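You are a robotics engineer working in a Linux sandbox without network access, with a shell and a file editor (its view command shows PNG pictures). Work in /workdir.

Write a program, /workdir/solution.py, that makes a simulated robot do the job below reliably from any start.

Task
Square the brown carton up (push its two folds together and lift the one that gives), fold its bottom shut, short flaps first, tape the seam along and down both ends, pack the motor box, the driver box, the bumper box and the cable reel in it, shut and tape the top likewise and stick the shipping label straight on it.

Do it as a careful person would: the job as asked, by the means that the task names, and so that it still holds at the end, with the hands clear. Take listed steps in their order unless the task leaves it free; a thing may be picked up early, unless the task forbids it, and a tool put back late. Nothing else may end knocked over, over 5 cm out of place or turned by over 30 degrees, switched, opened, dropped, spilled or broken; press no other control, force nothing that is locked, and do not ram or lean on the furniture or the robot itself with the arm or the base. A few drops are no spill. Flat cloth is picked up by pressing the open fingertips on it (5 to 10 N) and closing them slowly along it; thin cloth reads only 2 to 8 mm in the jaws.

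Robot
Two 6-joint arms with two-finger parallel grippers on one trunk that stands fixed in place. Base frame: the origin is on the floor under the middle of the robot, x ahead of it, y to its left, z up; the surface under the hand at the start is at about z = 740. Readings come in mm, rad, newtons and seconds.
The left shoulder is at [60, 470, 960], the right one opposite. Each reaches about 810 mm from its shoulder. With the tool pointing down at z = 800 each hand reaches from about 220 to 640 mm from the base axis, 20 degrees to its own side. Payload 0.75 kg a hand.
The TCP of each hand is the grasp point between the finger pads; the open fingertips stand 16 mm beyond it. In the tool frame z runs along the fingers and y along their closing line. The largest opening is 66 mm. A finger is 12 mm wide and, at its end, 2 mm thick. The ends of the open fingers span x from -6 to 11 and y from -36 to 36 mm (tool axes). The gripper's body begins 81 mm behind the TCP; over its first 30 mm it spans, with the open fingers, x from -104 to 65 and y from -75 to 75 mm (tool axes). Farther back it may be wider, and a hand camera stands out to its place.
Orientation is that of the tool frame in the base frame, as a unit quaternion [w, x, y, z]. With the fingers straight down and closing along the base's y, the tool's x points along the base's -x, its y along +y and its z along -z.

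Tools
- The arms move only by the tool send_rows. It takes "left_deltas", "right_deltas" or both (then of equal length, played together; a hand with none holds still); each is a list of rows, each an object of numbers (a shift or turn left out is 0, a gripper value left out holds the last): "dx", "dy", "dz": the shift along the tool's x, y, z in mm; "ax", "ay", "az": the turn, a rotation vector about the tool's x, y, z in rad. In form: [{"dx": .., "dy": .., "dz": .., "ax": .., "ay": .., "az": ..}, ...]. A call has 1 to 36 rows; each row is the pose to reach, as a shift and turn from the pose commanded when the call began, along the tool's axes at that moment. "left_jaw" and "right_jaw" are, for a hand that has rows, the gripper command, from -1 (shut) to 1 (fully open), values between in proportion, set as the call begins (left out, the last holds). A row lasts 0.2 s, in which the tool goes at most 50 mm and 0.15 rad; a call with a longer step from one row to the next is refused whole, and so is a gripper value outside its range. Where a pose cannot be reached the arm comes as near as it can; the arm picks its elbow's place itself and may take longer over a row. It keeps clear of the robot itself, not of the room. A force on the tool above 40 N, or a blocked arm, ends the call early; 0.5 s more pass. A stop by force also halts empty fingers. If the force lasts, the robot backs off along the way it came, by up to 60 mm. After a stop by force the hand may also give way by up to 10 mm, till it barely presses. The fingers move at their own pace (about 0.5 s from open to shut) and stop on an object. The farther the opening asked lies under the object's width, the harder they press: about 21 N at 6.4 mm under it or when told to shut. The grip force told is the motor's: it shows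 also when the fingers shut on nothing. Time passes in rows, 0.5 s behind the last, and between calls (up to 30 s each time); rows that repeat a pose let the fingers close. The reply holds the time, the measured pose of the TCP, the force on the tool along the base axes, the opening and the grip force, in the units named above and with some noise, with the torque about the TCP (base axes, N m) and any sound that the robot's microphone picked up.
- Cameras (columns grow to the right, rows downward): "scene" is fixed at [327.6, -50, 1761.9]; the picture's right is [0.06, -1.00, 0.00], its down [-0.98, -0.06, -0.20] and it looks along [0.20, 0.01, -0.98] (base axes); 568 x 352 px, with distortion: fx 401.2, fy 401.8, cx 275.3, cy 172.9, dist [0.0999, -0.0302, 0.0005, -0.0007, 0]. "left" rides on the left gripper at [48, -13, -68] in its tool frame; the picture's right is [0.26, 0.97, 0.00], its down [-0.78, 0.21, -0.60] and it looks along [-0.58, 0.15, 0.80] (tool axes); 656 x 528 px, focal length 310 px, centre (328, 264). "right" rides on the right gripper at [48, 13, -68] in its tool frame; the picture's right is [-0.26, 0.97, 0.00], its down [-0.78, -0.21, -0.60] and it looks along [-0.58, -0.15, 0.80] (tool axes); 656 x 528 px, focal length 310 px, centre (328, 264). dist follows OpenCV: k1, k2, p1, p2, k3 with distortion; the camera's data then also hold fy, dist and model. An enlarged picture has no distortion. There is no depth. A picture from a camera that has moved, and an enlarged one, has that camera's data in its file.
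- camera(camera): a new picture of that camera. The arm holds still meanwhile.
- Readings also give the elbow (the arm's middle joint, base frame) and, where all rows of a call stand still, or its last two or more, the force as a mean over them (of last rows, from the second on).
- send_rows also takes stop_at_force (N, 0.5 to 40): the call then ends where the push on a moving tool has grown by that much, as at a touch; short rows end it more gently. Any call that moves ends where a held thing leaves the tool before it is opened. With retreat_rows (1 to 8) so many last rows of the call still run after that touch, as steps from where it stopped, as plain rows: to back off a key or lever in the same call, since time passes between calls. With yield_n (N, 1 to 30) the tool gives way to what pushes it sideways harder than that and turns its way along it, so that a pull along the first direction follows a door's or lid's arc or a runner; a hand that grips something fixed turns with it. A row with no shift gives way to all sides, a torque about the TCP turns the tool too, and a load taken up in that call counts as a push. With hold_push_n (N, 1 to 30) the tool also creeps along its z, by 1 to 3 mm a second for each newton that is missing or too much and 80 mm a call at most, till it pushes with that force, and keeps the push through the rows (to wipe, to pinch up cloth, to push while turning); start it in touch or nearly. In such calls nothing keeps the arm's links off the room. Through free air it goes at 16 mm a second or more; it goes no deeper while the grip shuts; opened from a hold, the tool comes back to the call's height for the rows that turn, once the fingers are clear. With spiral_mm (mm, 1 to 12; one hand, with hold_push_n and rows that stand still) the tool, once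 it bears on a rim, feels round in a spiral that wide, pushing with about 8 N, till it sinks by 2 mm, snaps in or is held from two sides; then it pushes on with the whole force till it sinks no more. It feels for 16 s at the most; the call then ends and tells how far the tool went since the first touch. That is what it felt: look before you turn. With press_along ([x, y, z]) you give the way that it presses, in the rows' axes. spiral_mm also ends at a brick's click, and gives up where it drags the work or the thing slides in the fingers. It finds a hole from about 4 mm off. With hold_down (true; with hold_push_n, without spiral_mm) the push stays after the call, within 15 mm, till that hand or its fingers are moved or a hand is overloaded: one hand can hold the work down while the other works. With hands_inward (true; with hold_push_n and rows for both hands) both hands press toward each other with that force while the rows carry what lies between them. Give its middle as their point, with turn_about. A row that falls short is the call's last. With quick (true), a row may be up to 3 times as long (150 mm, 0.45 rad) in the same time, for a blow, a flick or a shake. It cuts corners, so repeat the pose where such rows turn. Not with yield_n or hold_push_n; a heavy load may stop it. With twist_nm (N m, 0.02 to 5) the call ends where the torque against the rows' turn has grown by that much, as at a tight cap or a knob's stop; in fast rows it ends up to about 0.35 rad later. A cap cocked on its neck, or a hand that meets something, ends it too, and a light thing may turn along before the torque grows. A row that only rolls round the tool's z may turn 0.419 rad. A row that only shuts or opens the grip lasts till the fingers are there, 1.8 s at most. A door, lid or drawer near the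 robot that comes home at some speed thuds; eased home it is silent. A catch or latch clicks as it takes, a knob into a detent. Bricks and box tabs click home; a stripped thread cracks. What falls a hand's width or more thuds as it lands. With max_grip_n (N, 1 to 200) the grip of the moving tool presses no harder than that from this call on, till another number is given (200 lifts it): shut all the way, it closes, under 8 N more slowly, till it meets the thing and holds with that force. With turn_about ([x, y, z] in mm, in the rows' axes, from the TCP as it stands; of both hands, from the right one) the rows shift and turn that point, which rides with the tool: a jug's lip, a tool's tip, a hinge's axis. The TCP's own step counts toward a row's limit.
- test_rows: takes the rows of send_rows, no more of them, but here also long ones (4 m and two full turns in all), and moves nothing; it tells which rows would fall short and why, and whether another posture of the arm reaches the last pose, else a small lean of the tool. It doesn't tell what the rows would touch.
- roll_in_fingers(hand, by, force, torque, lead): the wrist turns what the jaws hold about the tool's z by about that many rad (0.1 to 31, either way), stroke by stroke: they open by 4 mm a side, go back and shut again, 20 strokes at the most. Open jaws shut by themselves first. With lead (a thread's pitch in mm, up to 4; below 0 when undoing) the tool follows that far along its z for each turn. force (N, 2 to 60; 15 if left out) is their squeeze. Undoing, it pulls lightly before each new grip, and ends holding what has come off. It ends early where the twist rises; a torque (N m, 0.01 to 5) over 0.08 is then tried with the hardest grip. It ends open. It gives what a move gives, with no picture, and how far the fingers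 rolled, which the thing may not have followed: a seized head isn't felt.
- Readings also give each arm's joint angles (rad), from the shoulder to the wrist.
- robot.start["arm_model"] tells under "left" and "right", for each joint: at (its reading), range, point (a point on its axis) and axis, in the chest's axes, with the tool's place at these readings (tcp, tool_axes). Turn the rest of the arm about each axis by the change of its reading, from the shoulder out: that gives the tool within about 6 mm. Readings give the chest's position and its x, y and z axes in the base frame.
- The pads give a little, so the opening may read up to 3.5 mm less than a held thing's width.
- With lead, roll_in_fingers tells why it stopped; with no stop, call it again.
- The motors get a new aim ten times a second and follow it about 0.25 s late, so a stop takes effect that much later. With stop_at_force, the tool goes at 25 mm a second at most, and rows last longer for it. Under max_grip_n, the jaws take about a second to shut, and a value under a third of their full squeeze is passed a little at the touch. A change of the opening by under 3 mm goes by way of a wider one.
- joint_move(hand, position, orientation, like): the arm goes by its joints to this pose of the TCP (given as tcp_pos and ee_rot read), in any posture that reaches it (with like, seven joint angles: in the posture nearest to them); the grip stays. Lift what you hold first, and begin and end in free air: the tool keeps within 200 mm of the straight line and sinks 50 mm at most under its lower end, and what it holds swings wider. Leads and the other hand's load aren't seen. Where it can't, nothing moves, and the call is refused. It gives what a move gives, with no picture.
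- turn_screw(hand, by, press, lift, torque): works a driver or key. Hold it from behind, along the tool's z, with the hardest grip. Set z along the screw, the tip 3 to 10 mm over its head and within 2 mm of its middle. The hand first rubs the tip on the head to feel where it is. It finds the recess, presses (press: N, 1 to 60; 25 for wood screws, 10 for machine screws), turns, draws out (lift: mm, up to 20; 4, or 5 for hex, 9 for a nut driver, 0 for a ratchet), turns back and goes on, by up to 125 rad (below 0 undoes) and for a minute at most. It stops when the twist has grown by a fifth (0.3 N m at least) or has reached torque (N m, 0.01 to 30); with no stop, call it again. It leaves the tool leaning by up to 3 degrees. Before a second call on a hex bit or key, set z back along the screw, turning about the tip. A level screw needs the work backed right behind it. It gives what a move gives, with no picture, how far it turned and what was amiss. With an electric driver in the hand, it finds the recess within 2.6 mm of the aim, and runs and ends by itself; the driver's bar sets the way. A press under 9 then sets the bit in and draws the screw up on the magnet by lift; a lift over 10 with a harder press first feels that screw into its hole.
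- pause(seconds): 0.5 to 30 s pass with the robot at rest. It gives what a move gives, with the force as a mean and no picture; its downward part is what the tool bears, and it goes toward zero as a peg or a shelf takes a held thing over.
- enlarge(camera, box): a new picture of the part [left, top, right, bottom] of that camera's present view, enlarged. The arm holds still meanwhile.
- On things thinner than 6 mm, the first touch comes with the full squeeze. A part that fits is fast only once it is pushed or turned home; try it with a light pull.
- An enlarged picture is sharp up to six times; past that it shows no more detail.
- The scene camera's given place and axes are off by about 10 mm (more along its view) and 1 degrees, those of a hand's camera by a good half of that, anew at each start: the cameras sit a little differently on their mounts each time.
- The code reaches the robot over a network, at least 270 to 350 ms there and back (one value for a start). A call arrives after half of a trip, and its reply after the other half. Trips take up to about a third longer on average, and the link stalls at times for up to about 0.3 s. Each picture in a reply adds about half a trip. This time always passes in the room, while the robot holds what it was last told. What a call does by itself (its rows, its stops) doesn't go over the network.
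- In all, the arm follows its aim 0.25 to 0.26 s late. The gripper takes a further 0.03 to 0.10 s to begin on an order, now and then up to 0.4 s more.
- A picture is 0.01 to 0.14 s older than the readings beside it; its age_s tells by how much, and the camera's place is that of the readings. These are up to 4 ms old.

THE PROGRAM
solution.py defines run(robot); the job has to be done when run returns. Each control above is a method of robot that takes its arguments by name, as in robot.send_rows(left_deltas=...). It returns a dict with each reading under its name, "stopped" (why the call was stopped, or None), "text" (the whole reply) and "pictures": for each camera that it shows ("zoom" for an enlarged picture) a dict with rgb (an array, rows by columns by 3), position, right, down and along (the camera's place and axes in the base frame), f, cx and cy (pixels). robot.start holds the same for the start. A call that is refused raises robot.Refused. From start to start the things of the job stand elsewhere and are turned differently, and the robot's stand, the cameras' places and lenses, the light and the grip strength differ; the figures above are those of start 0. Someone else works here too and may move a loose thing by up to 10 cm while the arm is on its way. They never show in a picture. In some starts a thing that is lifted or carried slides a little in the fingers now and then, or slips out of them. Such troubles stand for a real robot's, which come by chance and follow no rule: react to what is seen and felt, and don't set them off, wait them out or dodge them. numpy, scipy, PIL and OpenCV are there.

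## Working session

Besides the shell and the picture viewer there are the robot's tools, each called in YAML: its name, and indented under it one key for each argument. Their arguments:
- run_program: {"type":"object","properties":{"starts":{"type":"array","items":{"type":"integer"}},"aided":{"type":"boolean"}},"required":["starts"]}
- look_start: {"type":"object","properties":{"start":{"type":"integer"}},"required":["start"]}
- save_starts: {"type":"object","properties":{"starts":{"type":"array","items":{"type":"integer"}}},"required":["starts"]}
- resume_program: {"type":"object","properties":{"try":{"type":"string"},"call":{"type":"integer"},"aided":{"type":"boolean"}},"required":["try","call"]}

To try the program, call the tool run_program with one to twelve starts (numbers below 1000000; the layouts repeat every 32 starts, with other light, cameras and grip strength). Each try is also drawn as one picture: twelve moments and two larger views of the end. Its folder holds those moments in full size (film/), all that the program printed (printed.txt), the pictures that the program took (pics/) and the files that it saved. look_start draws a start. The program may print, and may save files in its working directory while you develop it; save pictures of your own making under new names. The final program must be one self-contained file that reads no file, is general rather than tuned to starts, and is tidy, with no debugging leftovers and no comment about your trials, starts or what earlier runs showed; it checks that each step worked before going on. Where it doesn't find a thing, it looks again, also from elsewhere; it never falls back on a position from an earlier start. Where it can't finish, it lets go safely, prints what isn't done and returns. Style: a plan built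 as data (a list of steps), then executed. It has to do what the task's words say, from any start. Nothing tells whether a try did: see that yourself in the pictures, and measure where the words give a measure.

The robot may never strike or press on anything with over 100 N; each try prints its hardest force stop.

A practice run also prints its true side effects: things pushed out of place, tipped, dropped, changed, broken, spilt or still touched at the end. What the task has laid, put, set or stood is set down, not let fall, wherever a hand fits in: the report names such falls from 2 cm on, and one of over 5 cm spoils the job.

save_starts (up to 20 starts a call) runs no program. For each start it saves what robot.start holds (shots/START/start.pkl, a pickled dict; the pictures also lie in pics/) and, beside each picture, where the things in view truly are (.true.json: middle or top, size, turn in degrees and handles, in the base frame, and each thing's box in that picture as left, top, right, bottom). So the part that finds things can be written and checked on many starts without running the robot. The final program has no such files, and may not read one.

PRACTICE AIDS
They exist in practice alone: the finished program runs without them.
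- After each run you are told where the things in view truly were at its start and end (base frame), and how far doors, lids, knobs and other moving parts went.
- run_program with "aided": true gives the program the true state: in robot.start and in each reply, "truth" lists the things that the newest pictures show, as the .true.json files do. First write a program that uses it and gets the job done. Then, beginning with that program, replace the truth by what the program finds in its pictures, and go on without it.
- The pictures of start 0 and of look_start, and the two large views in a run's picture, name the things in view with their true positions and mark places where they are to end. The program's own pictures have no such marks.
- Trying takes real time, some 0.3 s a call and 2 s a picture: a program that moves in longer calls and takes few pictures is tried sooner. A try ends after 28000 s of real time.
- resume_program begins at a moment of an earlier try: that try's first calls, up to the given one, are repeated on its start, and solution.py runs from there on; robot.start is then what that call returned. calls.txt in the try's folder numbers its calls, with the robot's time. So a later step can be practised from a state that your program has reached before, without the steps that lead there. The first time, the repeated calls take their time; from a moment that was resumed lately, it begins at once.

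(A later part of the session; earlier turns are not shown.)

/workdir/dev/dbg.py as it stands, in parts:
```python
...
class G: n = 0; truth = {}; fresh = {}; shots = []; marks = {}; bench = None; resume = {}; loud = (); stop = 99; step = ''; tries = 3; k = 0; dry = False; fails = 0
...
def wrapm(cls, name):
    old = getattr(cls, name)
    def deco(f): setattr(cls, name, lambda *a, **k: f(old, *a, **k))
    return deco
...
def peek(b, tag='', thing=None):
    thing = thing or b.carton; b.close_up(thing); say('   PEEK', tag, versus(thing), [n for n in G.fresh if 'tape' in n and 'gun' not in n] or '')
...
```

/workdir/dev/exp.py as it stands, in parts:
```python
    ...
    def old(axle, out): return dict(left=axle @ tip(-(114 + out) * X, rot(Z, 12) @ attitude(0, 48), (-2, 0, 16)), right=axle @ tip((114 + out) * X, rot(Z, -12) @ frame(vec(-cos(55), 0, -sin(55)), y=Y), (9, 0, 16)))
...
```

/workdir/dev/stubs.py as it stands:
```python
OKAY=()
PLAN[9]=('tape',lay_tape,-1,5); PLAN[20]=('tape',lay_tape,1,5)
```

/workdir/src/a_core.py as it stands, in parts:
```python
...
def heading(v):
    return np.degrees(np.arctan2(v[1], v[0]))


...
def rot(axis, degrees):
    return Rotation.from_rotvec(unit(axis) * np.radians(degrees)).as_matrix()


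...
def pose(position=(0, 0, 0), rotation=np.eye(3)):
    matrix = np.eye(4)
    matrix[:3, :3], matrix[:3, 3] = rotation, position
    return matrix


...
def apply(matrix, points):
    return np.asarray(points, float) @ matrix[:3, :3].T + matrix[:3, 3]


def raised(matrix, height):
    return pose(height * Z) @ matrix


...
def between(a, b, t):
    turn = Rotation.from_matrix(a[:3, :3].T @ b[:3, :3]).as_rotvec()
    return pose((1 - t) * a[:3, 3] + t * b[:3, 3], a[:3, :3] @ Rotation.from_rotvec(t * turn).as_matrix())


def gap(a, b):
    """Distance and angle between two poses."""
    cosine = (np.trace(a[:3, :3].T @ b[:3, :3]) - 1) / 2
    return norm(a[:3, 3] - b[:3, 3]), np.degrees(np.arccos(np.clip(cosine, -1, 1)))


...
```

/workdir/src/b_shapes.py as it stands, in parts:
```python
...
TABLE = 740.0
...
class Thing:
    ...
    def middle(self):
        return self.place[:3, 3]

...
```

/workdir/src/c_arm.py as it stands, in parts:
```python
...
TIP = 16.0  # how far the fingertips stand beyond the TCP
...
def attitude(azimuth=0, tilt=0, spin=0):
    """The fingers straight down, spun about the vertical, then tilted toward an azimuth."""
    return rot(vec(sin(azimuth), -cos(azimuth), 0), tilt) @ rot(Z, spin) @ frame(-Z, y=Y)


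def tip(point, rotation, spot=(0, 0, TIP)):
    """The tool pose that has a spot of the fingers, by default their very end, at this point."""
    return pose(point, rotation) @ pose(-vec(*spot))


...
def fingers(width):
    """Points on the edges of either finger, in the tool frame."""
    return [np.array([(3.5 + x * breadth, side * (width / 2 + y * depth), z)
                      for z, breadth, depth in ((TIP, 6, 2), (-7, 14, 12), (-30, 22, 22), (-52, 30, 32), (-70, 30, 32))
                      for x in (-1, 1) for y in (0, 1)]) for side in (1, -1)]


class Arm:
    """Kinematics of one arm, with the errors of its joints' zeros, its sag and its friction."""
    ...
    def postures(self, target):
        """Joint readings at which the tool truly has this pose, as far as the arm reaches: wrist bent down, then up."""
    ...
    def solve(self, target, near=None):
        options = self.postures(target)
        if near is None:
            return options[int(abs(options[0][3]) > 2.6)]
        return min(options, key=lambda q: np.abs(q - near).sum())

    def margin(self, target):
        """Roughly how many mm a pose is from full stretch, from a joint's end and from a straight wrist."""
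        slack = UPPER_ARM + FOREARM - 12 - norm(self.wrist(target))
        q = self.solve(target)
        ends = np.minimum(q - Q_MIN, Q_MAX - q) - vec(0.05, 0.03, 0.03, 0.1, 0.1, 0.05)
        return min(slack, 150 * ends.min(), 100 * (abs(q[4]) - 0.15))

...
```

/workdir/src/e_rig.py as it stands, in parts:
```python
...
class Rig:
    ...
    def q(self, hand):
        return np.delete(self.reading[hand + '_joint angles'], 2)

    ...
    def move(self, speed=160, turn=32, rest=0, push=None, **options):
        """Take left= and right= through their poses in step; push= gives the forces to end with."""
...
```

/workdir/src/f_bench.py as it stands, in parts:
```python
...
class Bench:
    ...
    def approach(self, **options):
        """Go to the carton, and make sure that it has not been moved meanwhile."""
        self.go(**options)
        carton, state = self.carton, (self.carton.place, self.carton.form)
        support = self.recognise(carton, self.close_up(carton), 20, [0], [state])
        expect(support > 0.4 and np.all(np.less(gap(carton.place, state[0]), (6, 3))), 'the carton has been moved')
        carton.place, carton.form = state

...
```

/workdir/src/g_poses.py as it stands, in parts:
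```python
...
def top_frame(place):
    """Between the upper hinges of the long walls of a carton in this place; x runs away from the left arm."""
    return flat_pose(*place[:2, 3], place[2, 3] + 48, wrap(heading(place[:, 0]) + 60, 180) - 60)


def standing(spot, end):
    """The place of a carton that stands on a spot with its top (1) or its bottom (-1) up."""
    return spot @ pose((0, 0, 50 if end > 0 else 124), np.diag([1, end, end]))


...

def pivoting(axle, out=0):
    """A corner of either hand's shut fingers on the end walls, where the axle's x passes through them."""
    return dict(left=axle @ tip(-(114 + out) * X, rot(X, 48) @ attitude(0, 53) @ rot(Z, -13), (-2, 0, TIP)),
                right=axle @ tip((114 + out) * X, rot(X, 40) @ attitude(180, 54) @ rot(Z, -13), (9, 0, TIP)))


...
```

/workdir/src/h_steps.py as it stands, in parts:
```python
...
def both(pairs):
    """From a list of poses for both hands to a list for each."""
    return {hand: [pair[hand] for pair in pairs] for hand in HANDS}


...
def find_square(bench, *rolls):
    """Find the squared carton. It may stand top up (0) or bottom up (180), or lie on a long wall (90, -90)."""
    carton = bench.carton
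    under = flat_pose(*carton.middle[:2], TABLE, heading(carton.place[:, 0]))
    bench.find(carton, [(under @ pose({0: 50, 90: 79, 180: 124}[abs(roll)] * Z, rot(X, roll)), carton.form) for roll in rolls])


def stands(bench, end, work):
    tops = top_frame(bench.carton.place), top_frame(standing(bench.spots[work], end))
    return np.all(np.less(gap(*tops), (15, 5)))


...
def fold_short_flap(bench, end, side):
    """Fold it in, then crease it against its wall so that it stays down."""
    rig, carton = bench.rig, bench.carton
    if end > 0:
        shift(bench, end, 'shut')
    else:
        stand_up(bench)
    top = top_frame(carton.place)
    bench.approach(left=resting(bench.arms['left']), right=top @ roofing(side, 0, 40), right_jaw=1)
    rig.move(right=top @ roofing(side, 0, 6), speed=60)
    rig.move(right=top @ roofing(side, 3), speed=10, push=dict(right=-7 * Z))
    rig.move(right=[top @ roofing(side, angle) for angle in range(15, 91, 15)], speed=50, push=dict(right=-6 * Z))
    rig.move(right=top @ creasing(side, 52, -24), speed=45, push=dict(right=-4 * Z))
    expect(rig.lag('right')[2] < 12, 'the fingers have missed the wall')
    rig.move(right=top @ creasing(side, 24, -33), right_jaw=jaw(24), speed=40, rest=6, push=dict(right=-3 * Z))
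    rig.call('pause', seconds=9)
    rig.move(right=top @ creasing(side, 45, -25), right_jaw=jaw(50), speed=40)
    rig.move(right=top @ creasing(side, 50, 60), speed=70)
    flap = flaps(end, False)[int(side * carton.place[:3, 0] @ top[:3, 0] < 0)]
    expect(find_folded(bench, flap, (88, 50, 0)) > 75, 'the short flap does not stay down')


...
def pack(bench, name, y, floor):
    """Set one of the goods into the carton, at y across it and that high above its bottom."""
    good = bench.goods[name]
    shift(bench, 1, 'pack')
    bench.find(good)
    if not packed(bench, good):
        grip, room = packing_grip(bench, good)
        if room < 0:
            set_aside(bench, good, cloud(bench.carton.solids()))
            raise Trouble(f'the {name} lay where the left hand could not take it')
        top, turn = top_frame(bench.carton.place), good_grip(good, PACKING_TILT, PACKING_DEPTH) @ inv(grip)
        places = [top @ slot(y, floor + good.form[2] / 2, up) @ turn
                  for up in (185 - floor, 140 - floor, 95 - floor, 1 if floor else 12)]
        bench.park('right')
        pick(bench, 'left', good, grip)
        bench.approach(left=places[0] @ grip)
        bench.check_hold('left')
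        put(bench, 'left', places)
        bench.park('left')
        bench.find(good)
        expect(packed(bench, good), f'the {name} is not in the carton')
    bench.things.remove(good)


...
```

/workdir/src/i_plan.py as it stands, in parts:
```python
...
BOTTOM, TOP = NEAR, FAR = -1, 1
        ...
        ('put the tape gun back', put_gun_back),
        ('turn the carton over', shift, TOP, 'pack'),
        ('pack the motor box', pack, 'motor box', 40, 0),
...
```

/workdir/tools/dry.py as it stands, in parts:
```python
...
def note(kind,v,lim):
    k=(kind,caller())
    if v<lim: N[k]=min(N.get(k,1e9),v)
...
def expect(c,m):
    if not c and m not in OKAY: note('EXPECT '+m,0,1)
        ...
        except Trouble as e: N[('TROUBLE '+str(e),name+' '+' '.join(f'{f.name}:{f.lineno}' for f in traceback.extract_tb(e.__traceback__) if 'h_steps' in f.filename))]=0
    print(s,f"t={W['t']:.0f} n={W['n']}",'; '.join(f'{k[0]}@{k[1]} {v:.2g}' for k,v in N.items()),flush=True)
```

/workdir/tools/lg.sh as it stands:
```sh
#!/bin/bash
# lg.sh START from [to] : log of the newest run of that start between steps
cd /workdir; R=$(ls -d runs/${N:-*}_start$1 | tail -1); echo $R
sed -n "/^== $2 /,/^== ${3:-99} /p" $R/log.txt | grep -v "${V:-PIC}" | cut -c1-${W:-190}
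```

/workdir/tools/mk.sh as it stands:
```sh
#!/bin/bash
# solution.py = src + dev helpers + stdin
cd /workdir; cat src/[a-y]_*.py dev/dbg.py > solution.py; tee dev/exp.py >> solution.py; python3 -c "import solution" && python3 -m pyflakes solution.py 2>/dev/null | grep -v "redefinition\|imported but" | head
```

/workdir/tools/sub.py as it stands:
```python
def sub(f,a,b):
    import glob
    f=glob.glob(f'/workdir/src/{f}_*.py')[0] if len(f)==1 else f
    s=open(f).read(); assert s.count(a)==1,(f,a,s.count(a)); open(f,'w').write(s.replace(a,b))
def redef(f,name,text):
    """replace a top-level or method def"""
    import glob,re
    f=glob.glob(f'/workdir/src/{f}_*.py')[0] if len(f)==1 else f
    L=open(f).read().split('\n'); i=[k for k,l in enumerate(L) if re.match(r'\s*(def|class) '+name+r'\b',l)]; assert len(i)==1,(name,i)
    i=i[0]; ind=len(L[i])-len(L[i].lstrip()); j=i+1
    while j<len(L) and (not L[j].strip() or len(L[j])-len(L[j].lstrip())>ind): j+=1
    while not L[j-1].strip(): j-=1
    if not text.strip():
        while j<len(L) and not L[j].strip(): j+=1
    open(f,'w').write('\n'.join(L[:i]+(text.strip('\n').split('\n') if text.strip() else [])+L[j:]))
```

```bash
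cd /workdir && python3 - <<'E'
exec(open('tools/sub.py').read())
sub('g',"rot(X, 48) @ attitude(0, 53)","rot(X, 33) @ attitude(0, 52)")
sub('c',"""        q = self.solve(target)
        ends =""","""        q = self.postures(target)[0]
        ends =""")
sub('tools/dry.py',"    if B:\n        note(","    if B:\n        note('wristup '+a.name[0],q[4],0); note(")
sub('tools/dry.py',"""print(s,f"t={W['t']:.0f} n={W['n']}",""","""print(s,f"t={W['t']:.0f} n={W['n']}",[[int(v) for v in (*p[:2,3],heading(p[:,0]))] for p in list(b.spots.values())[1:]],""")
E
(python3 tools/dry.py $(seq 0 2 31) > /tmp/d0.txt 2>&1 & python3 tools/dry.py $(seq 1 2 31) > /tmp/d1.txt 2>&1; wait); sort -n /tmp/d0.txt /tmp/d1.txt | cut -c1-420
```

```text
0 t=818 n=254 [[444, -110, -43], [444, 52, -56]] wristup l@shift:257 -0.69; wristup l@shift:258 -0.73; wristup l@shift:261 -0.75; wristup l@shift:262 -0.75; wristup l@shift:263 -0.77; wristup l@fold_short_flap:289 -0.81; wristup l@take_label:457 -0.4; wristup l@take_label:458 -0.38; wristup l@take_label:459 -0.32; wristup l@take_label:460 -0.3; wristup l@stick_label:470 -0.15
1 t=737 n=232 [[420, -134, -42], [396, 10, -62]] wristup l@shift:257 -0.68; wristup l@shift:258 -0.73; wristup l@shift:261 -0.83; wristup l@shift:262 -0.83; wristup l@shift:263 -0.85; wristup l@fold_short_flap:289 -0.93
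2 t=795 n=246 [[420, -140, -42], [366, -8, -68]] wristup l@shift:257 -0.68; wristup l@shift:258 -0.73; wristup l@shift:261 -0.84; wristup l@shift:262 -0.84; wristup l@shift:263 -0.85; wristup l@fold_short_flap:289 -0.94; l.wrist-carton5@take_label:458 -0.17; l.wrist-carton5@take_label:459 -0.17
3 t=785 n=243 [[420, -128, -43], [390, 10, -62]] l.fing-feeder0@set_down:100 0.29; wristup l@shift:257 -0.69; wristup l@shift:258 -0.74; wristup l@shift:261 -0.79; wristup l@shift:262 -0.79; wristup l@shift:263 -0.81; wristup l@fold_short_flap:289 -0.87
4 t=734 n=225 [[444, -110, -43], [444, 46, -56]] TROUBLE the driver box lay where the left hand could not take it@pack the driver box pack:436 0; wristup l@shift:257 -0.68; wristup l@shift:258 -0.72; wristup l@shift:261 -0.75; wristup l@shift:262 -0.75; wristup l@shift:263 -0.77; wristup l@fold_short_flap:289 -0.81
5 t=811 n=252 [[408, -134, -48], [378, -2, -66]] wristup l@shift:257 -0.68; wristup l@shift:258 -0.73; wristup l@shift:261 -0.74; wristup l@shift:262 -0.74; wristup l@shift:263 -0.76; wristup l@fold_short_flap:289 -0.8
6 t=783 n=243 [[414, -128, -46], [348, -32, -72]] plat r@take_gun:331 -16; plat r@take_gun:332 -16; plat r@put_gun_back:411 -14; plat r@put_gun_back:413 -14; plat r@put_gun_back:414 -11; TROUBLE the bumper box lay where the left hand could not take it@pack the bumper box pack:436 0; wristup l@shift:257 -0.65; wristup l@shift:258 -0.7; wristup l@shift:261 -0.76; wristup l@shift:262 -0.76; wristup l@shift:263 -0.78; wr
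7 t=784 n=244 [[408, -134, -48], [396, 10, -62]] wristup l@shift:257 -0.68; wristup l@shift:258 -0.73; wristup l@shift:261 -0.74; wristup l@shift:262 -0.74; wristup l@shift:263 -0.76; wristup l@fold_short_flap:289 -0.8
8 t=726 n=230 [[426, -110, -42], [396, 10, -62]] wristup l@shift:257 -0.68; wristup l@shift:258 -0.73; wristup l@shift:261 -0.81; wristup l@shift:262 -0.81; wristup l@shift:263 -0.83; wristup l@fold_short_flap:289 -0.89
9 t=1026 n=323 [[420, -140, -42], [396, 10, -62]] EXPECT goods are left in the way@clear_the_way:143 0; TROUBLE the bumper box lay where the left hand could not take it@pack the bumper box pack:436 0; wristup l@shift:257 -0.68; wristup l@shift:258 -0.73; wristup l@shift:261 -0.84; wristup l@shift:262 -0.84; wristup l@shift:263 -0.85; wristup l@fold_short_flap:289 -0.94
10 t=787 n=244 [[420, -140, -42], [402, 16, -59]] 
11 t=712 n=221 [[420, -128, -43], [396, 10, -62]] EXPECT goods are left in the way@clear_the_way:143 0; TROUBLE the cable reel lay where the left hand could not take it@pack the cable reel pack:436 0; wristup l@shift:257 -0.68; wristup l@shift:258 -0.73; wristup l@shift:261 -0.79; wristup l@shift:262 -0.79; wristup l@shift:263 -0.81; wristup l@fold_short_flap:289 -0.87
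12 t=801 n=252 [[420, -140, -42], [396, 10, -62]] wristup l@shift:257 -0.68; wristup l@shift:258 -0.73; wristup l@shift:261 -0.84; wristup l@shift:262 -0.84; wristup l@shift:263 -0.85; wristup l@fold_short_flap:289 -0.94
13 t=778 n=245 [[444, -110, -43], [444, 52, -56]] wristup l@shift:257 -0.69; wristup l@shift:258 -0.73; wristup l@shift:261 -0.75; wristup l@shift:262 -0.75; wristup l@shift:263 -0.77; wristup l@fold_short_flap:289 -0.81; wristup l@take_label:457 -0.44; wristup l@take_label:458 -0.42; wristup l@take_label:459 -0.35; wristup l@take_label:460 -0.34; wristup l@stick_label:470 -0.16
14 t=1049 n=332 [[420, -140, -42], [396, 10, -62]] TROUBLE the bumper box lay where the left hand could not take it@pack the bumper box pack:436 0; wristup l@shift:257 -0.68; wristup l@shift:258 -0.73; wristup l@shift:261 -0.84; wristup l@shift:262 -0.84; wristup l@shift:263 -0.85; wristup l@fold_short_flap:289 -0.94
15 t=809 n=254 [[420, -140, -42], [384, -2, -64]] wristup l@shift:257 -0.68; wristup l@shift:258 -0.72; wristup l@shift:261 -0.84; wristup l@shift:262 -0.84; wristup l@shift:263 -0.85; wristup l@fold_short_flap:289 -0.94
16 t=761 n=234 [[420, -140, -42], [408, 22, -59]] wristup l@shift:257 -0.69; wristup l@shift:258 -0.74; wristup l@shift:261 -0.84; wristup l@shift:262 -0.84; wristup l@shift:263 -0.85; wristup l@fold_short_flap:289 -0.94
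17 t=771 n=240 [[420, -140, -42], [396, 10, -62]] wristup l@shift:257 -0.68; wristup l@shift:258 -0.73; wristup l@shift:261 -0.84; wristup l@shift:262 -0.84; wristup l@shift:263 -0.85; wristup l@fold_short_flap:289 -0.94; wristup l@take_label:457 -0.82; wristup l@take_label:458 -0.8; wristup l@take_label:459 -0.74; wristup l@take_label:460 -0.72; wristup l@stick_label:470 -0.36
18 t=762 n=237 [[396, -140, -50], [390, 10, -62]] plat l@shift:258 -10; wristup l@shift:257 -0.69; wristup l@shift:258 -0.74; wristup l@shift:261 -0.72; wristup l@shift:262 -0.72; wristup l@shift:263 -0.74; wristup l@fold_short_flap:289 -0.78
19 t=746 n=231 [[426, -104, -42], [408, 22, -59]] wristup l@shift:257 -0.69; wristup l@shift:258 -0.74; wristup l@shift:261 -0.81; wristup l@shift:262 -0.81; wristup l@shift:263 -0.83; wristup l@fold_short_flap:289 -0.89; wristup l@take_label:457 -0.68; wristup l@take_label:458 -0.67; wristup l@take_label:459 -0.61; wristup l@take_label:460 -0.6; wristup l@stick_label:470 -0.38
20 t=796 n=250 [[420, -128, -43], [396, 10, -62]] wristup l@shift:257 -0.68; wristup l@shift:258 -0.73; wristup l@shift:261 -0.79; wristup l@shift:262 -0.79; wristup l@shift:263 -0.81; wristup l@fold_short_flap:289 -0.87; wristup l@take_label:457 -0.67; wristup l@take_label:458 -0.65; wristup l@take_label:459 -0.6; wristup l@take_label:460 -0.58; wristup l@stick_label:470 -0.33
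21 t=749 n=231 [[420, -140, -42], [402, 16, -59]] EXPECT goods are left in the way@clear_the_way:143 0; TROUBLE the bumper box lay where the left hand could not take it@pack the bumper box pack:436 0
22 t=778 n=245 [[426, -116, -42], [402, 16, -59]] 
23 t=816 n=253 [[420, -140, -42], [402, 16, -59]] 
24 t=781 n=243 [[420, -140, -42], [396, 10, -62]] l.back-carton5@pick:79 -0.77; l.back-carton5@pick:80 -0.77; wristup l@shift:257 -0.68; wristup l@shift:258 -0.73; wristup l@shift:261 -0.84; wristup l@shift:262 -0.84; wristup l@shift:263 -0.85; wristup l@fold_short_flap:289 -0.94
25 t=815 n=250 [[420, -140, -42], [396, 10, -62]] wristup l@shift:257 -0.68; wristup l@shift:258 -0.73; wristup l@shift:261 -0.84; wristup l@shift:262 -0.84; wristup l@shift:263 -0.85; wristup l@fold_short_flap:289 -0.94
26 t=768 n=241 [[420, -128, -43], [408, 22, -59]] l.fing-feeder0@pick:84 0.27; wristup l@shift:257 -0.69; wristup l@shift:258 -0.74; wristup l@shift:261 -0.79; wristup l@shift:262 -0.79; wristup l@shift:263 -0.81; wristup l@fold_short_flap:289 -0.87
27 t=774 n=242 [[420, -128, -43], [396, 10, -62]] wristup l@shift:257 -0.68; wristup l@shift:258 -0.73; wristup l@shift:261 -0.79; wristup l@shift:262 -0.79; wristup l@shift:263 -0.81; wristup l@fold_short_flap:289 -0.87
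28 t=796 n=252 [[420, -140, -42], [402, 16, -59]] 
29 t=747 n=233 [[420, -128, -43], [402, 16, -59]] 
30 t=835 n=264 [[420, -140, -42], [384, -2, -64]] wristup l@shift:257 -0.68; wristup l@shift:258 -0.72; wristup l@shift:261 -0.84; wristup l@shift:262 -0.84; wristup l@shift:263 -0.85; wristup l@fold_short_flap:289 -0.94
31 t=776 n=245 [[420, -140, -42], [372, -2, -66]] l.fing-feeder0@pick:84 0.27; wristup l@shift:257 -0.69; wristup l@shift:258 -0.73; wristup l@shift:261 -0.84; wristup l@shift:262 -0.84; wristup l@shift:263 -0.85; wristup l@fold_short_flap:289 -0.94
```

```bash
cd /workdir && python3 - <<'E'
exec(open('tools/sub.py').read())
sub('c',"abs(options[0][3]) > 2.6","abs(options[0][3]) > 2.85")
sub('tools/dry.py',"note('wristup '+a.name[0],q[4],0); ","")
E
python3 tools/dry.py 10 0 17; tools/mk.sh <<E
G.resume={10:'058'}; G.tries=3
E
```

```text
10 t=787 n=244 [[420, -140, -42], [402, 16, -59]] 
0 t=817 n=254 [[444, -110, -43], [444, 52, -56]] 
17 t=769 n=240 [[420, -140, -42], [396, 10, -62]] 
```

resume_program:
  try: "058_start10"
  call: 161
  aided: true

```text
start 10: the program ran to its end; ended at 528 s after 60 calls; force stops 0; side effects: none; picture: runs/064_start10/film.png
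truly, at the start (base frame, mm): brown carton middle [470.0, -125.0, 742.0], turned -90.0 degrees; motor box middle [311.0, 81.0, 759.0], turned -171.0 degrees; brown carton inside top [428.0, -125.0, 818.0], turned -90.0 degrees; driver box middle [320.0, 238.0, 751.0], turned 98.0 degrees; bumper box middle [414.0, 36.0, 756.0], turned -30.0 degrees; cable reel middle [467.0, 207.0, 757.0], turned -19.0 degrees; shipping label middle [600.0, 100.0, 815.0], turned -90.0 degrees; brown carton left bottom flap middle [388.0, -90.0, 748.0], turned to 0.0 degrees (shut 90.0, open 0.0); brown carton front bottom flap middle [384.0, -125.0, 742.0], turned to 0.0 degrees (shut 90.0, open 0.0); brown carton back bottom flap middle [384.0, -275.0, 751.0], turned to 0.0 degrees (shut 90.0, open 0.0); brown carton left wall middle [470.0, -90.0, 748.0], turned to 2.0 degrees (shut 90.0, open 0.0); brown carton back wall middle [470.0, -275.0, 751.0], turned to 178.0 degrees (shut 90.0, open 0.0); label feeder middle [626.0, 100.0, 777.0], turned -90.0 degrees; brown carton left top flap middle [552.0, -90.0, 748.0], turned to 0.0 degrees (shut 90.0, open 0.0); brown carton front top flap middle [556.0, -125.0, 742.0], turned to 0.0 degrees (shut 90.0, open 0.0); brown carton back top flap middle [556.0, -275.0, 751.0], turned to 0.0 degrees (shut 90.0, open 0.0)
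truly, at the end (base frame, mm): brown carton middle [349.0, -15.0, 790.0], turned 119.0 degrees; motor box middle [320.0, 345.0, 759.0], turned -26.0 degrees; brown carton inside top [416.0, 22.0, 748.0], turned 119.0 degrees; driver box middle [320.0, 238.0, 751.0], turned 98.0 degrees; bumper box middle [404.0, 305.0, 756.0], turned 18.0 degrees; cable reel middle [467.0, 207.0, 757.0], turned -19.0 degrees; shipping label middle [600.0, 100.0, 815.0], turned -90.0 degrees; brown carton right top flap middle [360.0, 121.0, 873.0], turned to 0.6 degrees (shut 90.0, open 0.0); brown carton left top flap middle [470.0, -73.0, 873.0], turned to -0.1 degrees (shut 90.0, open 0.0); brown carton right wall middle [360.0, 122.0, 790.0], turned to 88.1 degrees (shut 90.0, open 0.0); brown carton left wall middle [470.0, -73.0, 790.0], turned to 88.1 degrees (shut 90.0, open 0.0); brown carton right bottom flap middle [380.0, 89.0, 746.0], turned to 89.7 degrees (shut 90.0, open 0.0); brown carton left bottom flap middle [450.0, -40.0, 746.0], turned to 89.7 degrees (shut 90.0, open 0.0); brown carton front top flap middle [349.0, -15.0, 876.0], turned to 0.7 degrees (shut 90.0, open 0.0); brown carton back top flap middle [481.0, 64.0, 877.0], turned to -0.1 degrees (shut 90.0, open 0.0); brown carton back wall middle [481.0, 64.0, 790.0], turned to 91.9 degrees (shut 90.0, open 0.0)
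truly, parts that move: brown carton left bottom flap turns from 90 (shut) to 0 (open) degrees: 0 at the start, 0 to 90.4 on the way, 89.7 at the end; brown carton front bottom flap turns from 90 (shut) to 0 (open) degrees: 0 at the start, 0 to 90.3 on the way, 89.9 at the end; brown carton back bottom flap turns from 90 (shut) to 0 (open) degrees: 0 at the start, 0 to 90.2 on the way, 89.8 at the end; brown carton left wall turns from 90 (shut) to 0 (open) degrees: 2 at the start, 2 to 88.1 on the way, 88.1 at the end; brown carton back wall turns from 90 (shut) to 0 (open) degrees: 178 at the start, 91.9 to 178 on the way, 91.9 at the end; brown carton left top flap turns from 90 (shut) to 0 (open) degrees: 0 at the start, -0.1 to 0 on the way, -0.1 at the end; brown carton front top flap turns from 90 (shut) to 0 (open) degrees: 0 at the start, 0 to 0.7 on the way, 0.7 at the end; brown carton back top flap turns from 90 (shut) to 0 (open) degrees: 0 at the start, -0.2 to 1.5 on the way, -0.1 at the end
```

```bash
cd /workdir; V=zzz tools/lg.sh 10 11 | tail -90
```

```text
runs/064_start10
== 11 turn the carton over call 161 t=410
   PIC 1 n=162 scene find_square:1356
   SEEN scene 0.72 brown carton [416,-135,864] h-38 [88,90,89,90,90,1,2,0,2] ERR [-2.0,-3.1,0.0] 0.0deg z[0.0,-0.0,-1.0] true [88,90,90,-99,90,-99,2,-99,-99]
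  [163 t=418] shift:1401 |l [281,-62,853] e[-2.7,-0.6,-0.8] F[0,-2,2] w0 |r [525,-243,849] e[-1.4,0.7,-0.9] F[-4,-1,2] w0
   PIC 2 n=164 scene shift:1401
   SEEN scene 0.76 brown carton [416,-135,864] h-38 [88,90,88,89,89,1,2,0,2] ERR [-2.1,-3.0,-0.0] 0.0deg z[0.0,-0.0,-1.0] true [88,90,90,91,90,-99,2,0,-99]
  [165 t=421] shift:1402 |l [299,-74,834] e[-1.6,-0.1,0.2] F[-2,8,2] w0 |r [510,-231,832] e[-0.2,-0.0,2.1] F[10,1,-4] w0
  [166 t=422] shift:1405 |l [300,-75,833] e[-1.3,-0.5,-0.7] F[-9,15,3] w0 |r [509,-229,834] e[0.0,1.3,4.1] F[11,-5,-3] w0
  [167 t=425] shift:1405 |l [286,-95,894] e[-0.7,-1.4,0.7] F[-6,8,-4] w0 |r [493,-250,891] e[-1.0,-1.4,0.7] F[15,-4,-4] w0
  [168 t=427] shift:1405 |l [280,-32,893] e[0.4,-0.2,-0.0] F[-5,-3,-3] w0 |r [465,-214,891] e[-1.5,-1.1,1.5] F[12,-5,-3] w0
  [169 t=429] shift:1405 |l [276,30,893] e[1.3,2.6,0.6] F[-3,-2,-3] w0 |r [433,-176,889] e[-3.3,0.4,0.8] F[10,-4,-3] w0
  [170 t=431] shift:1405 |l [273,86,892] e[2.2,0.9,0.8] F[-2,1,-3] w0 |r [403,-137,891] e[-2.4,-0.2,3.3] F[10,-4,-3] w0
  [171 t=432] shift:1405 |l [274,88,876] e[2.9,2.1,0.4] F[-4,4,2] w0 |r [402,-137,873] e[-3.6,0.1,0.6] F[4,-6,2] w0
  [172 t=434] shift:1405 |l [290,97,872] e[3.0,1.7,-0.8] F[-4,4,1] w0 |r [419,-128,869] e[-2.5,0.2,-0.3] F[-1,-9,2] w0
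  [173 t=435] shift:1405 |l [305,105,866] e[2.1,1.4,-1.0] F[-3,4,1] w0 |r [435,-119,862] e[-2.7,-0.3,-0.6] F[-2,-9,1] w0
  [174 t=436] shift:1405 |l [319,113,858] e[1.4,0.7,0.2] F[-4,5,4] w0 |r [449,-110,855] e[-3.0,0.1,0.7] F[-2,-10,2] w0
  [175 t=437] shift:1405 |l [332,121,848] e[0.7,0.7,0.7] F[-4,5,4] w0 |r [462,-102,845] e[-3.7,0.1,1.3] F[-4,-10,2] w0
  [176 t=438] shift:1405 |l [343,128,835] e[0.3,1.3,1.8] F[-6,10,6] w0 |r [474,-94,831] e[-3.5,1.4,1.3] F[-2,-10,3] w0
  [177 t=440] shift:1406 |l [343,129,834] e[0.9,0.9,0.0] F[0,-2,2] w0 |r [477,-95,830] e[-1.0,1.9,-0.3] F[-4,-2,3] w0
  [178 t=441] shift:1407 |l [331,147,847] e[0.5,-1.2,2.8] F[2,-3,-4] w0 |r [490,-117,840] e[0.1,-0.1,0.4] F[-1,0,-4] w0
   PIC 3 n=179 scene find_square:1356
   SEEN scene 0.75 brown carton [427,28,864] h-60 [88,89,89,89,89,0,0,0,2] ERR [-1.8,-2.8,-0.0] 0.1deg z[0.0,-0.0,-1.0] true [88,90,90,91,90,-99,0,0,-99]
FAILED the carton does not stand on its spot
  [180 t=444] withdraw:1669 |l [331,149,847] e[0.4,0.0,3.2] F[2,-2,-3] w25
  [181 t=446] withdraw:1669 |r [491,-117,843] e[1.0,0.5,3.2] F[2,0,-3] w25
  [182 t=447] withdraw:1670 |l [317,159,881] e[0.5,-0.1,1.7] F[3,-3,-4] w25 |r [491,-135,875] e[-0.5,0.4,0.5] F[8,2,-4] w25
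  [183 t=454] withdraw:1676 |l [250,579,1081] e[-0.5,-1.5,1.0] F[0,-1,-3] w25
  [184 t=458] withdraw:1676 |r [251,-581,1082] e[0.8,-0.5,2.3] F[4,-2,3] w25
== 11 turn the carton over call 184 t=458
   PIC 4 n=185 scene find_square:1356
   SEEN scene 0.75 brown carton [427,28,864] h-60 [88,88,89,88,89,0,0,0,2]
  [186 t=466] shift:1401 |l [332,146,854] e[-0.6,-0.8,0.7] F[1,-1,2] w0 |r [488,-113,849] e[0.2,1.7,-0.8] F[0,0,2] w0
   PIC 5 n=187 scene shift:1401
   SEEN scene 0.76 brown carton [427,28,864] h-60 [88,88,89,88,89,0,0,0,2] ERR [-1.8,-2.8,-0.0] 0.2deg z[0.0,-0.0,-1.0] true [88,90,90,91,90,-99,0,0,-99]
  [188 t=469] shift:1402 |l [343,128,833] e[-0.6,-0.9,-0.9] F[-3,4,3] w0 |r [477,-96,828] e[-1.0,-0.1,-1.9] F[4,1,-1] w0
  [189 t=470] shift:1405 |l [346,128,832] e[2.6,-0.2,-1.4] F[-8,15,2] w0 |r [476,-96,828] e[-1.4,-0.9,-1.9] F[9,-6,-1] w0
  [190 t=472] shift:1405 |l [327,116,897] e[3.5,0.5,2.9] F[-5,10,-5] w0 |r [455,-107,891] e[-1.5,0.2,0.6] F[12,-5,-3] w0
  [191 t=475] shift:1405 |l [273,86,891] e[1.4,0.7,-0.5] F[-5,13,2] w0 |r [404,-136,890] e[-1.2,1.0,2.4] F[10,-4,-3] w0
  [192 t=476] shift:1405 |l [272,85,878] e[1.0,-1.0,2.1] F[-3,6,3] w0 |r [405,-138,872] e[-0.1,-0.7,-0.2] F[6,-7,2] w0
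  [193 t=477] shift:1405 |l [290,97,873] e[2.2,1.8,0.2] F[-4,4,2] w0 |r [419,-127,870] e[-3.0,1.0,0.6] F[-1,-8,2] w0
  [194 t=478] shift:1405 |l [304,104,869] e[1.1,-0.2,2.6] F[-3,4,4] w0 |r [437,-118,864] e[-0.8,0.7,0.9] F[-2,-9,1] w0
  [195 t=479] shift:1405 |l [320,112,864] e[2.7,-0.1,6.1] F[-4,4,7] w0 |r [453,-109,861] e[1.4,0.8,6.9] F[0,-9,6] w0
  [196 t=481] shift:1405 |l [335,123,850] e[4.3,2.9,2.9] F[-2,4,2] w0 |r [466,-100,852] e[0.4,2.8,8.4] F[0,-9,7] w0
  [197 t=482] shift:1405 |l [342,131,832] e[-0.9,3.7,-1.9] F[-6,9,3] w0 |r [473,-93,830] e[-4.8,3.1,0.4] F[-2,-9,4] w0
  [198 t=484] shift:1406 |l [343,130,832] e[0.0,2.4,-2.1] F[0,-1,2] w0 |r [475,-92,830] e[-2.4,4.4,-0.3] F[-7,-3,2] w0
  [199 t=485] shift:1407 |l [332,147,845] e[1.7,-2.0,1.3] F[2,-3,-4] w0 |r [490,-116,842] e[0.4,1.2,1.9] F[-2,0,-4] w0
   PIC 6 n=200 scene find_square:1356
   SEEN scene 0.94 brown carton [449,43,819] h-60 [88,88,89,88,89,1,-3,2,-4] ERR [-2.2,-3.3,0.5] 0.1deg z[-0.9,-0.5,-0.0] true [88,90,90,90,-99,0,0,1,-99]
FAILED the carton does not stand on its spot
  [201 t=487] withdraw:1669 |l [332,147,846] e[1.0,-1.5,2.4] F[1,-4,-3] w25
  [202 t=489] withdraw:1669 |r [491,-117,844] e[1.5,0.6,4.0] F[-1,0,-3] w25
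  [203 t=490] withdraw:1670 |l [318,158,881] e[0.9,-1.1,1.9] F[2,-4,-3] w25 |r [491,-134,875] e[0.1,1.0,1.1] F[8,3,-3] w25
  [204 t=497] withdraw:1676 |l [248,579,1082] e[-2.2,-1.2,2.5] F[0,-1,-3] w25
  [205 t=502] withdraw:1676 |r [249,-579,1083] e[-1.4,1.1,2.7] F[3,-2,1] w25
== 11 turn the carton over call 205 t=502
   PIC 7 n=206 scene find_square:1356
   SEEN scene 0.92 brown carton [449,43,819] h-60 [88,88,89,88,89,1,-4,2,-6]
  [207 t=510] shift:1401 |l [335,150,866] e[-2.3,-1.9,2.5] F[1,-2,1] w0 |r [490,-106,860] e[-4.1,2.6,0.2] F[1,1,2] w0
   PIC 8 n=208 scene shift:1401
   SEEN scene 0.94 brown carton [449,43,819] h-60 [88,88,90,88,89,1,-4,2,-7] ERR [-2.2,-3.3,0.5] 0.2deg z[-0.9,-0.5,-0.0] true [88,90,90,90,-99,0,0,1,-99]
  [209 t=512] shift:1402 |l [347,133,845] e[-0.7,-0.6,1.0] F[-2,4,2] w0 |r [482,-90,839] e[-1.5,-0.0,-1.6] F[5,2,-2] w0
  [210 t=513] shift:1405 |l [349,131,845] e[0.5,-1.6,0.8] F[-7,12,4] w0 |r [481,-90,838] e[-2.0,-0.6,-2.1] F[10,-7,-1] w0
  [211 t=515] shift:1405 |l [331,121,896] e[3.0,-0.3,2.5] F[-5,10,-5] w0 |r [461,-103,891] e[-1.5,-1.2,0.5] F[11,-5,-5] w0
  [212 t=518] shift:1405 |l [272,84,891] e[1.2,-1.2,0.3] F[-6,14,1] w0 |r [405,-137,888] e[-0.7,-0.4,1.0] F[10,-5,-3] w0
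  [213 t=519] shift:1405 |l [273,83,878] e[1.9,-2.2,2.3] F[-2,5,2] w0 |r [406,-139,874] e[0.2,-1.9,1.3] F[7,-6,1] w0
  [214 t=520] shift:1405 |l [288,94,874] e[0.3,-0.9,1.4] F[-3,2,4] w0 |r [419,-128,870] e[-2.7,-0.4,1.2] F[-2,-9,2] w0
  [215 t=521] shift:1405 |l [303,102,872] e[-0.4,-2.4,5.2] F[-4,4,6] w0 |r [439,-119,869] e[1.3,-0.1,6.5] F[-1,-9,6] w0
  [216 t=522] shift:1405 |l [319,111,864] e[1.3,-1.4,5.9] F[-5,5,8] w0 |r [454,-109,863] e[1.9,1.5,9.0] F[-1,-9,7] w0
  [217 t=524] shift:1405 |l [334,121,850] e[2.9,1.2,3.6] F[-2,4,6] w0 |r [466,-102,852] e[0.9,0.9,8.4] F[0,-10,6] w0
  [218 t=525] shift:1405 |l [344,129,834] e[0.5,1.5,-0.1] F[-4,8,3] w0 |r [474,-94,830] e[-3.8,1.6,0.1] F[-2,-9,2] w0
  [219 t=526] shift:1406 |l [345,130,833] e[2.7,2.0,-0.9] F[1,0,-1] w0 |r [476,-94,828] e[-1.4,2.3,-2.3] F[-2,-2,2] w0
  [220 t=528] shift:1407 |l [332,148,846] e[1.4,-0.3,1.9] F[1,-3,-4] w0 |r [490,-117,841] e[-0.3,0.7,0.7] F[-1,0,-5] w0
   PIC 9 n=221 scene find_square:1356
   SEEN scene 0.72 brown carton [413,21,790] h-61 [88,88,90,87,87,0,-7,1,1] ERR [-1.8,-3.1,-0.1] 0.2deg z[-0.0,-0.0,1.0] true [88,90,-99,90,-99,0,0,1,1]
FAILED the carton does not stand on its spot
```

```bash
cd /workdir && python3 - <<'E'
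exec(open('tools/sub.py').read())
redef('g','pivoting','''
def pivoting(axle, out=0, roll=15):
    """A corner of either hand's shut fingers on the end walls, where the axle's x passes through them."""
    return dict(left=axle @ tip(-(114 + out) * X, rot(X, 33) @ attitude(0, 52) @ rot(Z, roll), (-2, 0, TIP)),
                right=axle @ tip((114 + out) * X, rot(X, 40) @ attitude(180, 54) @ rot(Z, -roll), (9, 0, TIP)))
''')
redef('h','shift','''
def shift(bench, work):
    """Stand the taped carton top up on the spot for some work, holding it between two fingertips.

    If it has to be turned, it is lifted near its top, swings round by its own weight and is rolled down over its edge.
    """
    rig, carton, spot = bench.rig, bench.carton, bench.spots[work]
    find_square(bench, *((0,) if carton.place[2, 2] > 0.5 else (180, 90, -90, 0)))
    if stands(bench, 1, work):
        return
    level = top_frame(carton.place)[:3, :3]
    if carton.place[2, 2] > 0.5:
        force, way = 8, [(pose((*carton.middle[:2], TABLE + 80), level), 15), (raised(spot, 80), 15)]
    else:
        side = np.sign(carton.place[:3, 1] @ (Z - level[:, 1]))
        off, onward = -24 * carton.place[2, 2], side * np.sign(carton.place[:3, 0] @ level[:, 0])
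        first, edge = pose(apply(carton.place, (0, off * side, 37)), level), -79 * onward * Y
        arc = [spot @ pose(edge + rot(X, onward * angle) @ (0, onward * (79 + off), 86)) for angle in (45, 36, 27, 18, 9, 0)]
        force, way = 6, [(first, 50), (pose((*first[:2, 3], TABLE + 150), level) @ pose(-20 * Y), 50),
                         *((axle, 15) for axle in (raised(arc[0], 16), *arc))]
    last, roll = way[0]
    bench.approach(**pivoting(raised(last, 20), 22, roll), left_jaw=-1, right_jaw=-1)
    rig.move(**both([pivoting(last, 12, roll), pivoting(last, 1, roll)]), speed=40)
    for goal, roll in way:
        for t in np.linspace(0, 1, 2 + int(gap(last, goal)[1] / 10))[1:]:
            axle = between(last, goal, t)
            squeeze = dict(left=force * axle[:3, 0], right=-force * axle[:3, 0])
            rig.move(**pivoting(axle, 0, roll), speed=50, turn=20, rest=3 * (goal is last), push=squeeze)
        last = goal
    rig.move(**pivoting(last, 1), speed=2, rest=1)
    rig.move(**pivoting(raised(last, 10), 25), speed=50)
    carton.place = standing(spot, 1)
    find_square(bench, 0, 90, -90, 180)
    expect(stands(bench, 1, work), 'the carton does not stand on its spot')
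''')
sub('h',"shift(bench, end, 'shut')","shift(bench, 'shut')")
sub('h',"shift(bench, 1, 'pack')","shift(bench, 'pack')")
sub('i',"shift, TOP, 'pack'","shift, 'pack'")
E
python3 - <<'E'
exec(open('/workdir/dev/off.py').read())
for roll in (15,50):
  for h,T in pivoting(np.eye(4),0,roll).items():
    P=np.vstack(fingers(0)); Q=apply(T,P); i=np.argsort(np.abs(Q[:,0]))[:3]; print(h,roll,P[i].tolist(),Q[i].round(1).tolist(), 'body', np.abs(apply(T,Arm(h).body_points)[:,0]).min().round(), apply(T,Arm(h).body_points)[:,2].min().round())
E
python3 tools/dry.py 10 0 18 6
```

```text
left 15 [[-2.5, 2.0, 16.0], [-2.5, 0.0, 16.0], [-2.5, -0.0, 16.0]] [[-113.4, 1.1, 1.6], [-113.7, -0.3, 0.2], [-113.7, -0.3, 0.2]] body 134.0 -20.0
right 15 [[9.5, 2.0, 16.0], [9.5, 0.0, 16.0], [9.5, -0.0, 16.0]] [[113.4, 0.9, 1.8], [113.7, -0.4, 0.2], [113.7, -0.4, 0.2]] body 146.0 -33.0
left 50 [[-2.5, 2.0, 16.0], [-2.5, 0.0, 16.0], [-2.5, -0.0, 16.0]] [[-112.9, -0.0, 1.7], [-113.8, -0.5, 0.0], [-113.8, -0.5, 0.0]] body 139.0 -21.0
right 50 [[9.5, 2.0, 16.0], [9.5, 0.0, 16.0], [9.5, -0.0, 16.0]] [[112.9, -0.3, 1.7], [113.8, -0.5, -0.0], [113.8, -0.5, -0.0]] body 145.0 -30.0
10 t=788 n=244 [[420, -140, -42], [402, 16, -59]] plat l@shift:260 -11
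0 t=821 n=255 [[444, -110, -43], [444, 52, -56]] 
18 t=762 n=238 [[396, -140, -50], [390, 10, -62]] plat l@shift:259 -9.8; plat l@shift:260 -17; plat l@shift:265 -12; plat l@shift:268 -10
6 t=786 n=244 [[414, -128, -46], [348, -32, -72]] plat r@take_gun:336 -16; plat r@take_gun:337 -16; plat r@put_gun_back:416 -14; plat r@put_gun_back:418 -14; plat r@put_gun_back:419 -11; plat l@shift:260 -9.8; TROUBLE the bumper box lay where the left hand could not take it@pack the bumper box pack:441 0
```

```bash
cd /workdir && python3 - <<'E'
exec(open('tools/sub.py').read())
sub('g',"attitude(0, 52) @ rot(Z, roll)","attitude(0, 52) @ rot(Z, -16)")
sub('h',"[(first, 50), (pose((*first[:2, 3], TABLE + 150), level) @ pose(-20 * Y), 50),","[(first, 72), (pose((*first[:2, 3], TABLE + 150), level) @ pose(-20 * Y), 55),")
E
python3 tools/dry.py 10 18; tools/mk.sh <<E
G.resume={10:'058'}; G.tries=3
@wrapm(Rig,'move')
def _(old,s,**k):
    old(s,**k)
    if G.k==11 and 'push' in k and 'left' in k and k['left'][2,3]>TABLE+135: peek(G.bench)
E
```

```text
10 t=791 n=245 [[420, -140, -42], [408, 22, -59]] 
18 t=761 n=236 [[384, -146, -50], [396, 10, -62]] plat l@shift:260 -17; plat l@shift:265 -11; plat l@shift:267 -8.4; plat l@shift:268 -8.4
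```

resume_program:
  try: "058_start10"
  call: 161
  aided: true

```text
start 10: the program ran to its end; ended at 1005 s after 256 calls; force stops 0; side effects: none; picture: runs/065_start10/film.png
truly, at the start (base frame, mm): brown carton middle [470.0, -125.0, 742.0], turned -90.0 degrees; motor box middle [311.0, 81.0, 759.0], turned -171.0 degrees; brown carton inside top [428.0, -125.0, 818.0], turned -90.0 degrees; driver box middle [320.0, 238.0, 751.0], turned 98.0 degrees; bumper box middle [414.0, 36.0, 756.0], turned -30.0 degrees; cable reel middle [467.0, 207.0, 757.0], turned -19.0 degrees; shipping label middle [600.0, 100.0, 815.0], turned -90.0 degrees; brown carton left bottom flap middle [388.0, -90.0, 748.0], turned to 0.0 degrees (shut 90.0, open 0.0); brown carton front bottom flap middle [384.0, -125.0, 742.0], turned to 0.0 degrees (shut 90.0, open 0.0); brown carton back bottom flap middle [384.0, -275.0, 751.0], turned to 0.0 degrees (shut 90.0, open 0.0); brown carton left wall middle [470.0, -90.0, 748.0], turned to 2.0 degrees (shut 90.0, open 0.0); brown carton back wall middle [470.0, -275.0, 751.0], turned to 178.0 degrees (shut 90.0, open 0.0); label feeder middle [626.0, 100.0, 777.0], turned -90.0 degrees; brown carton left top flap middle [552.0, -90.0, 748.0], turned to 0.0 degrees (shut 90.0, open 0.0); brown carton front top flap middle [556.0, -125.0, 742.0], turned to 0.0 degrees (shut 90.0, open 0.0); brown carton back top flap middle [556.0, -275.0, 751.0], turned to 0.0 degrees (shut 90.0, open 0.0)
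truly, at the end (base frame, mm): brown carton middle [269.0, -109.0, 790.0], turned 126.0 degrees; shipping label middle [310.0, -79.0, 840.0], turned -144.0 degrees; red tape gun middle [507.0, -508.0, 769.0], turned 9.0 degrees
truly, parts that move: brown carton left bottom flap turns from 90 (shut) to 0 (open) degrees: 0 at the start, 0 to 90.4 on the way, 89.7 at the end; brown carton front bottom flap turns from 90 (shut) to 0 (open) degrees: 0 at the start, 0 to 90.3 on the way, 90 at the end; brown carton back bottom flap turns from 90 (shut) to 0 (open) degrees: 0 at the start, 0 to 90.2 on the way, 90 at the end; brown carton left wall turns from 90 (shut) to 0 (open) degrees: 2 at the start, 2 to 88.1 on the way, 88 at the end; brown carton back wall turns from 90 (shut) to 0 (open) degrees: 178 at the start, 91.9 to 178 on the way, 92 at the end; brown carton left top flap turns from 90 (shut) to 0 (open) degrees: 0 at the start, 0 to 149.7 on the way, 90 at the end; brown carton front top flap turns from 90 (shut) to 0 (open) degrees: 0 at the start, 0 to 90.4 on the way, 90.3 at the end; brown carton back top flap turns from 90 (shut) to 0 (open) degrees: 0 at the start, 0 to 90.3 on the way, 90 at the end
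```

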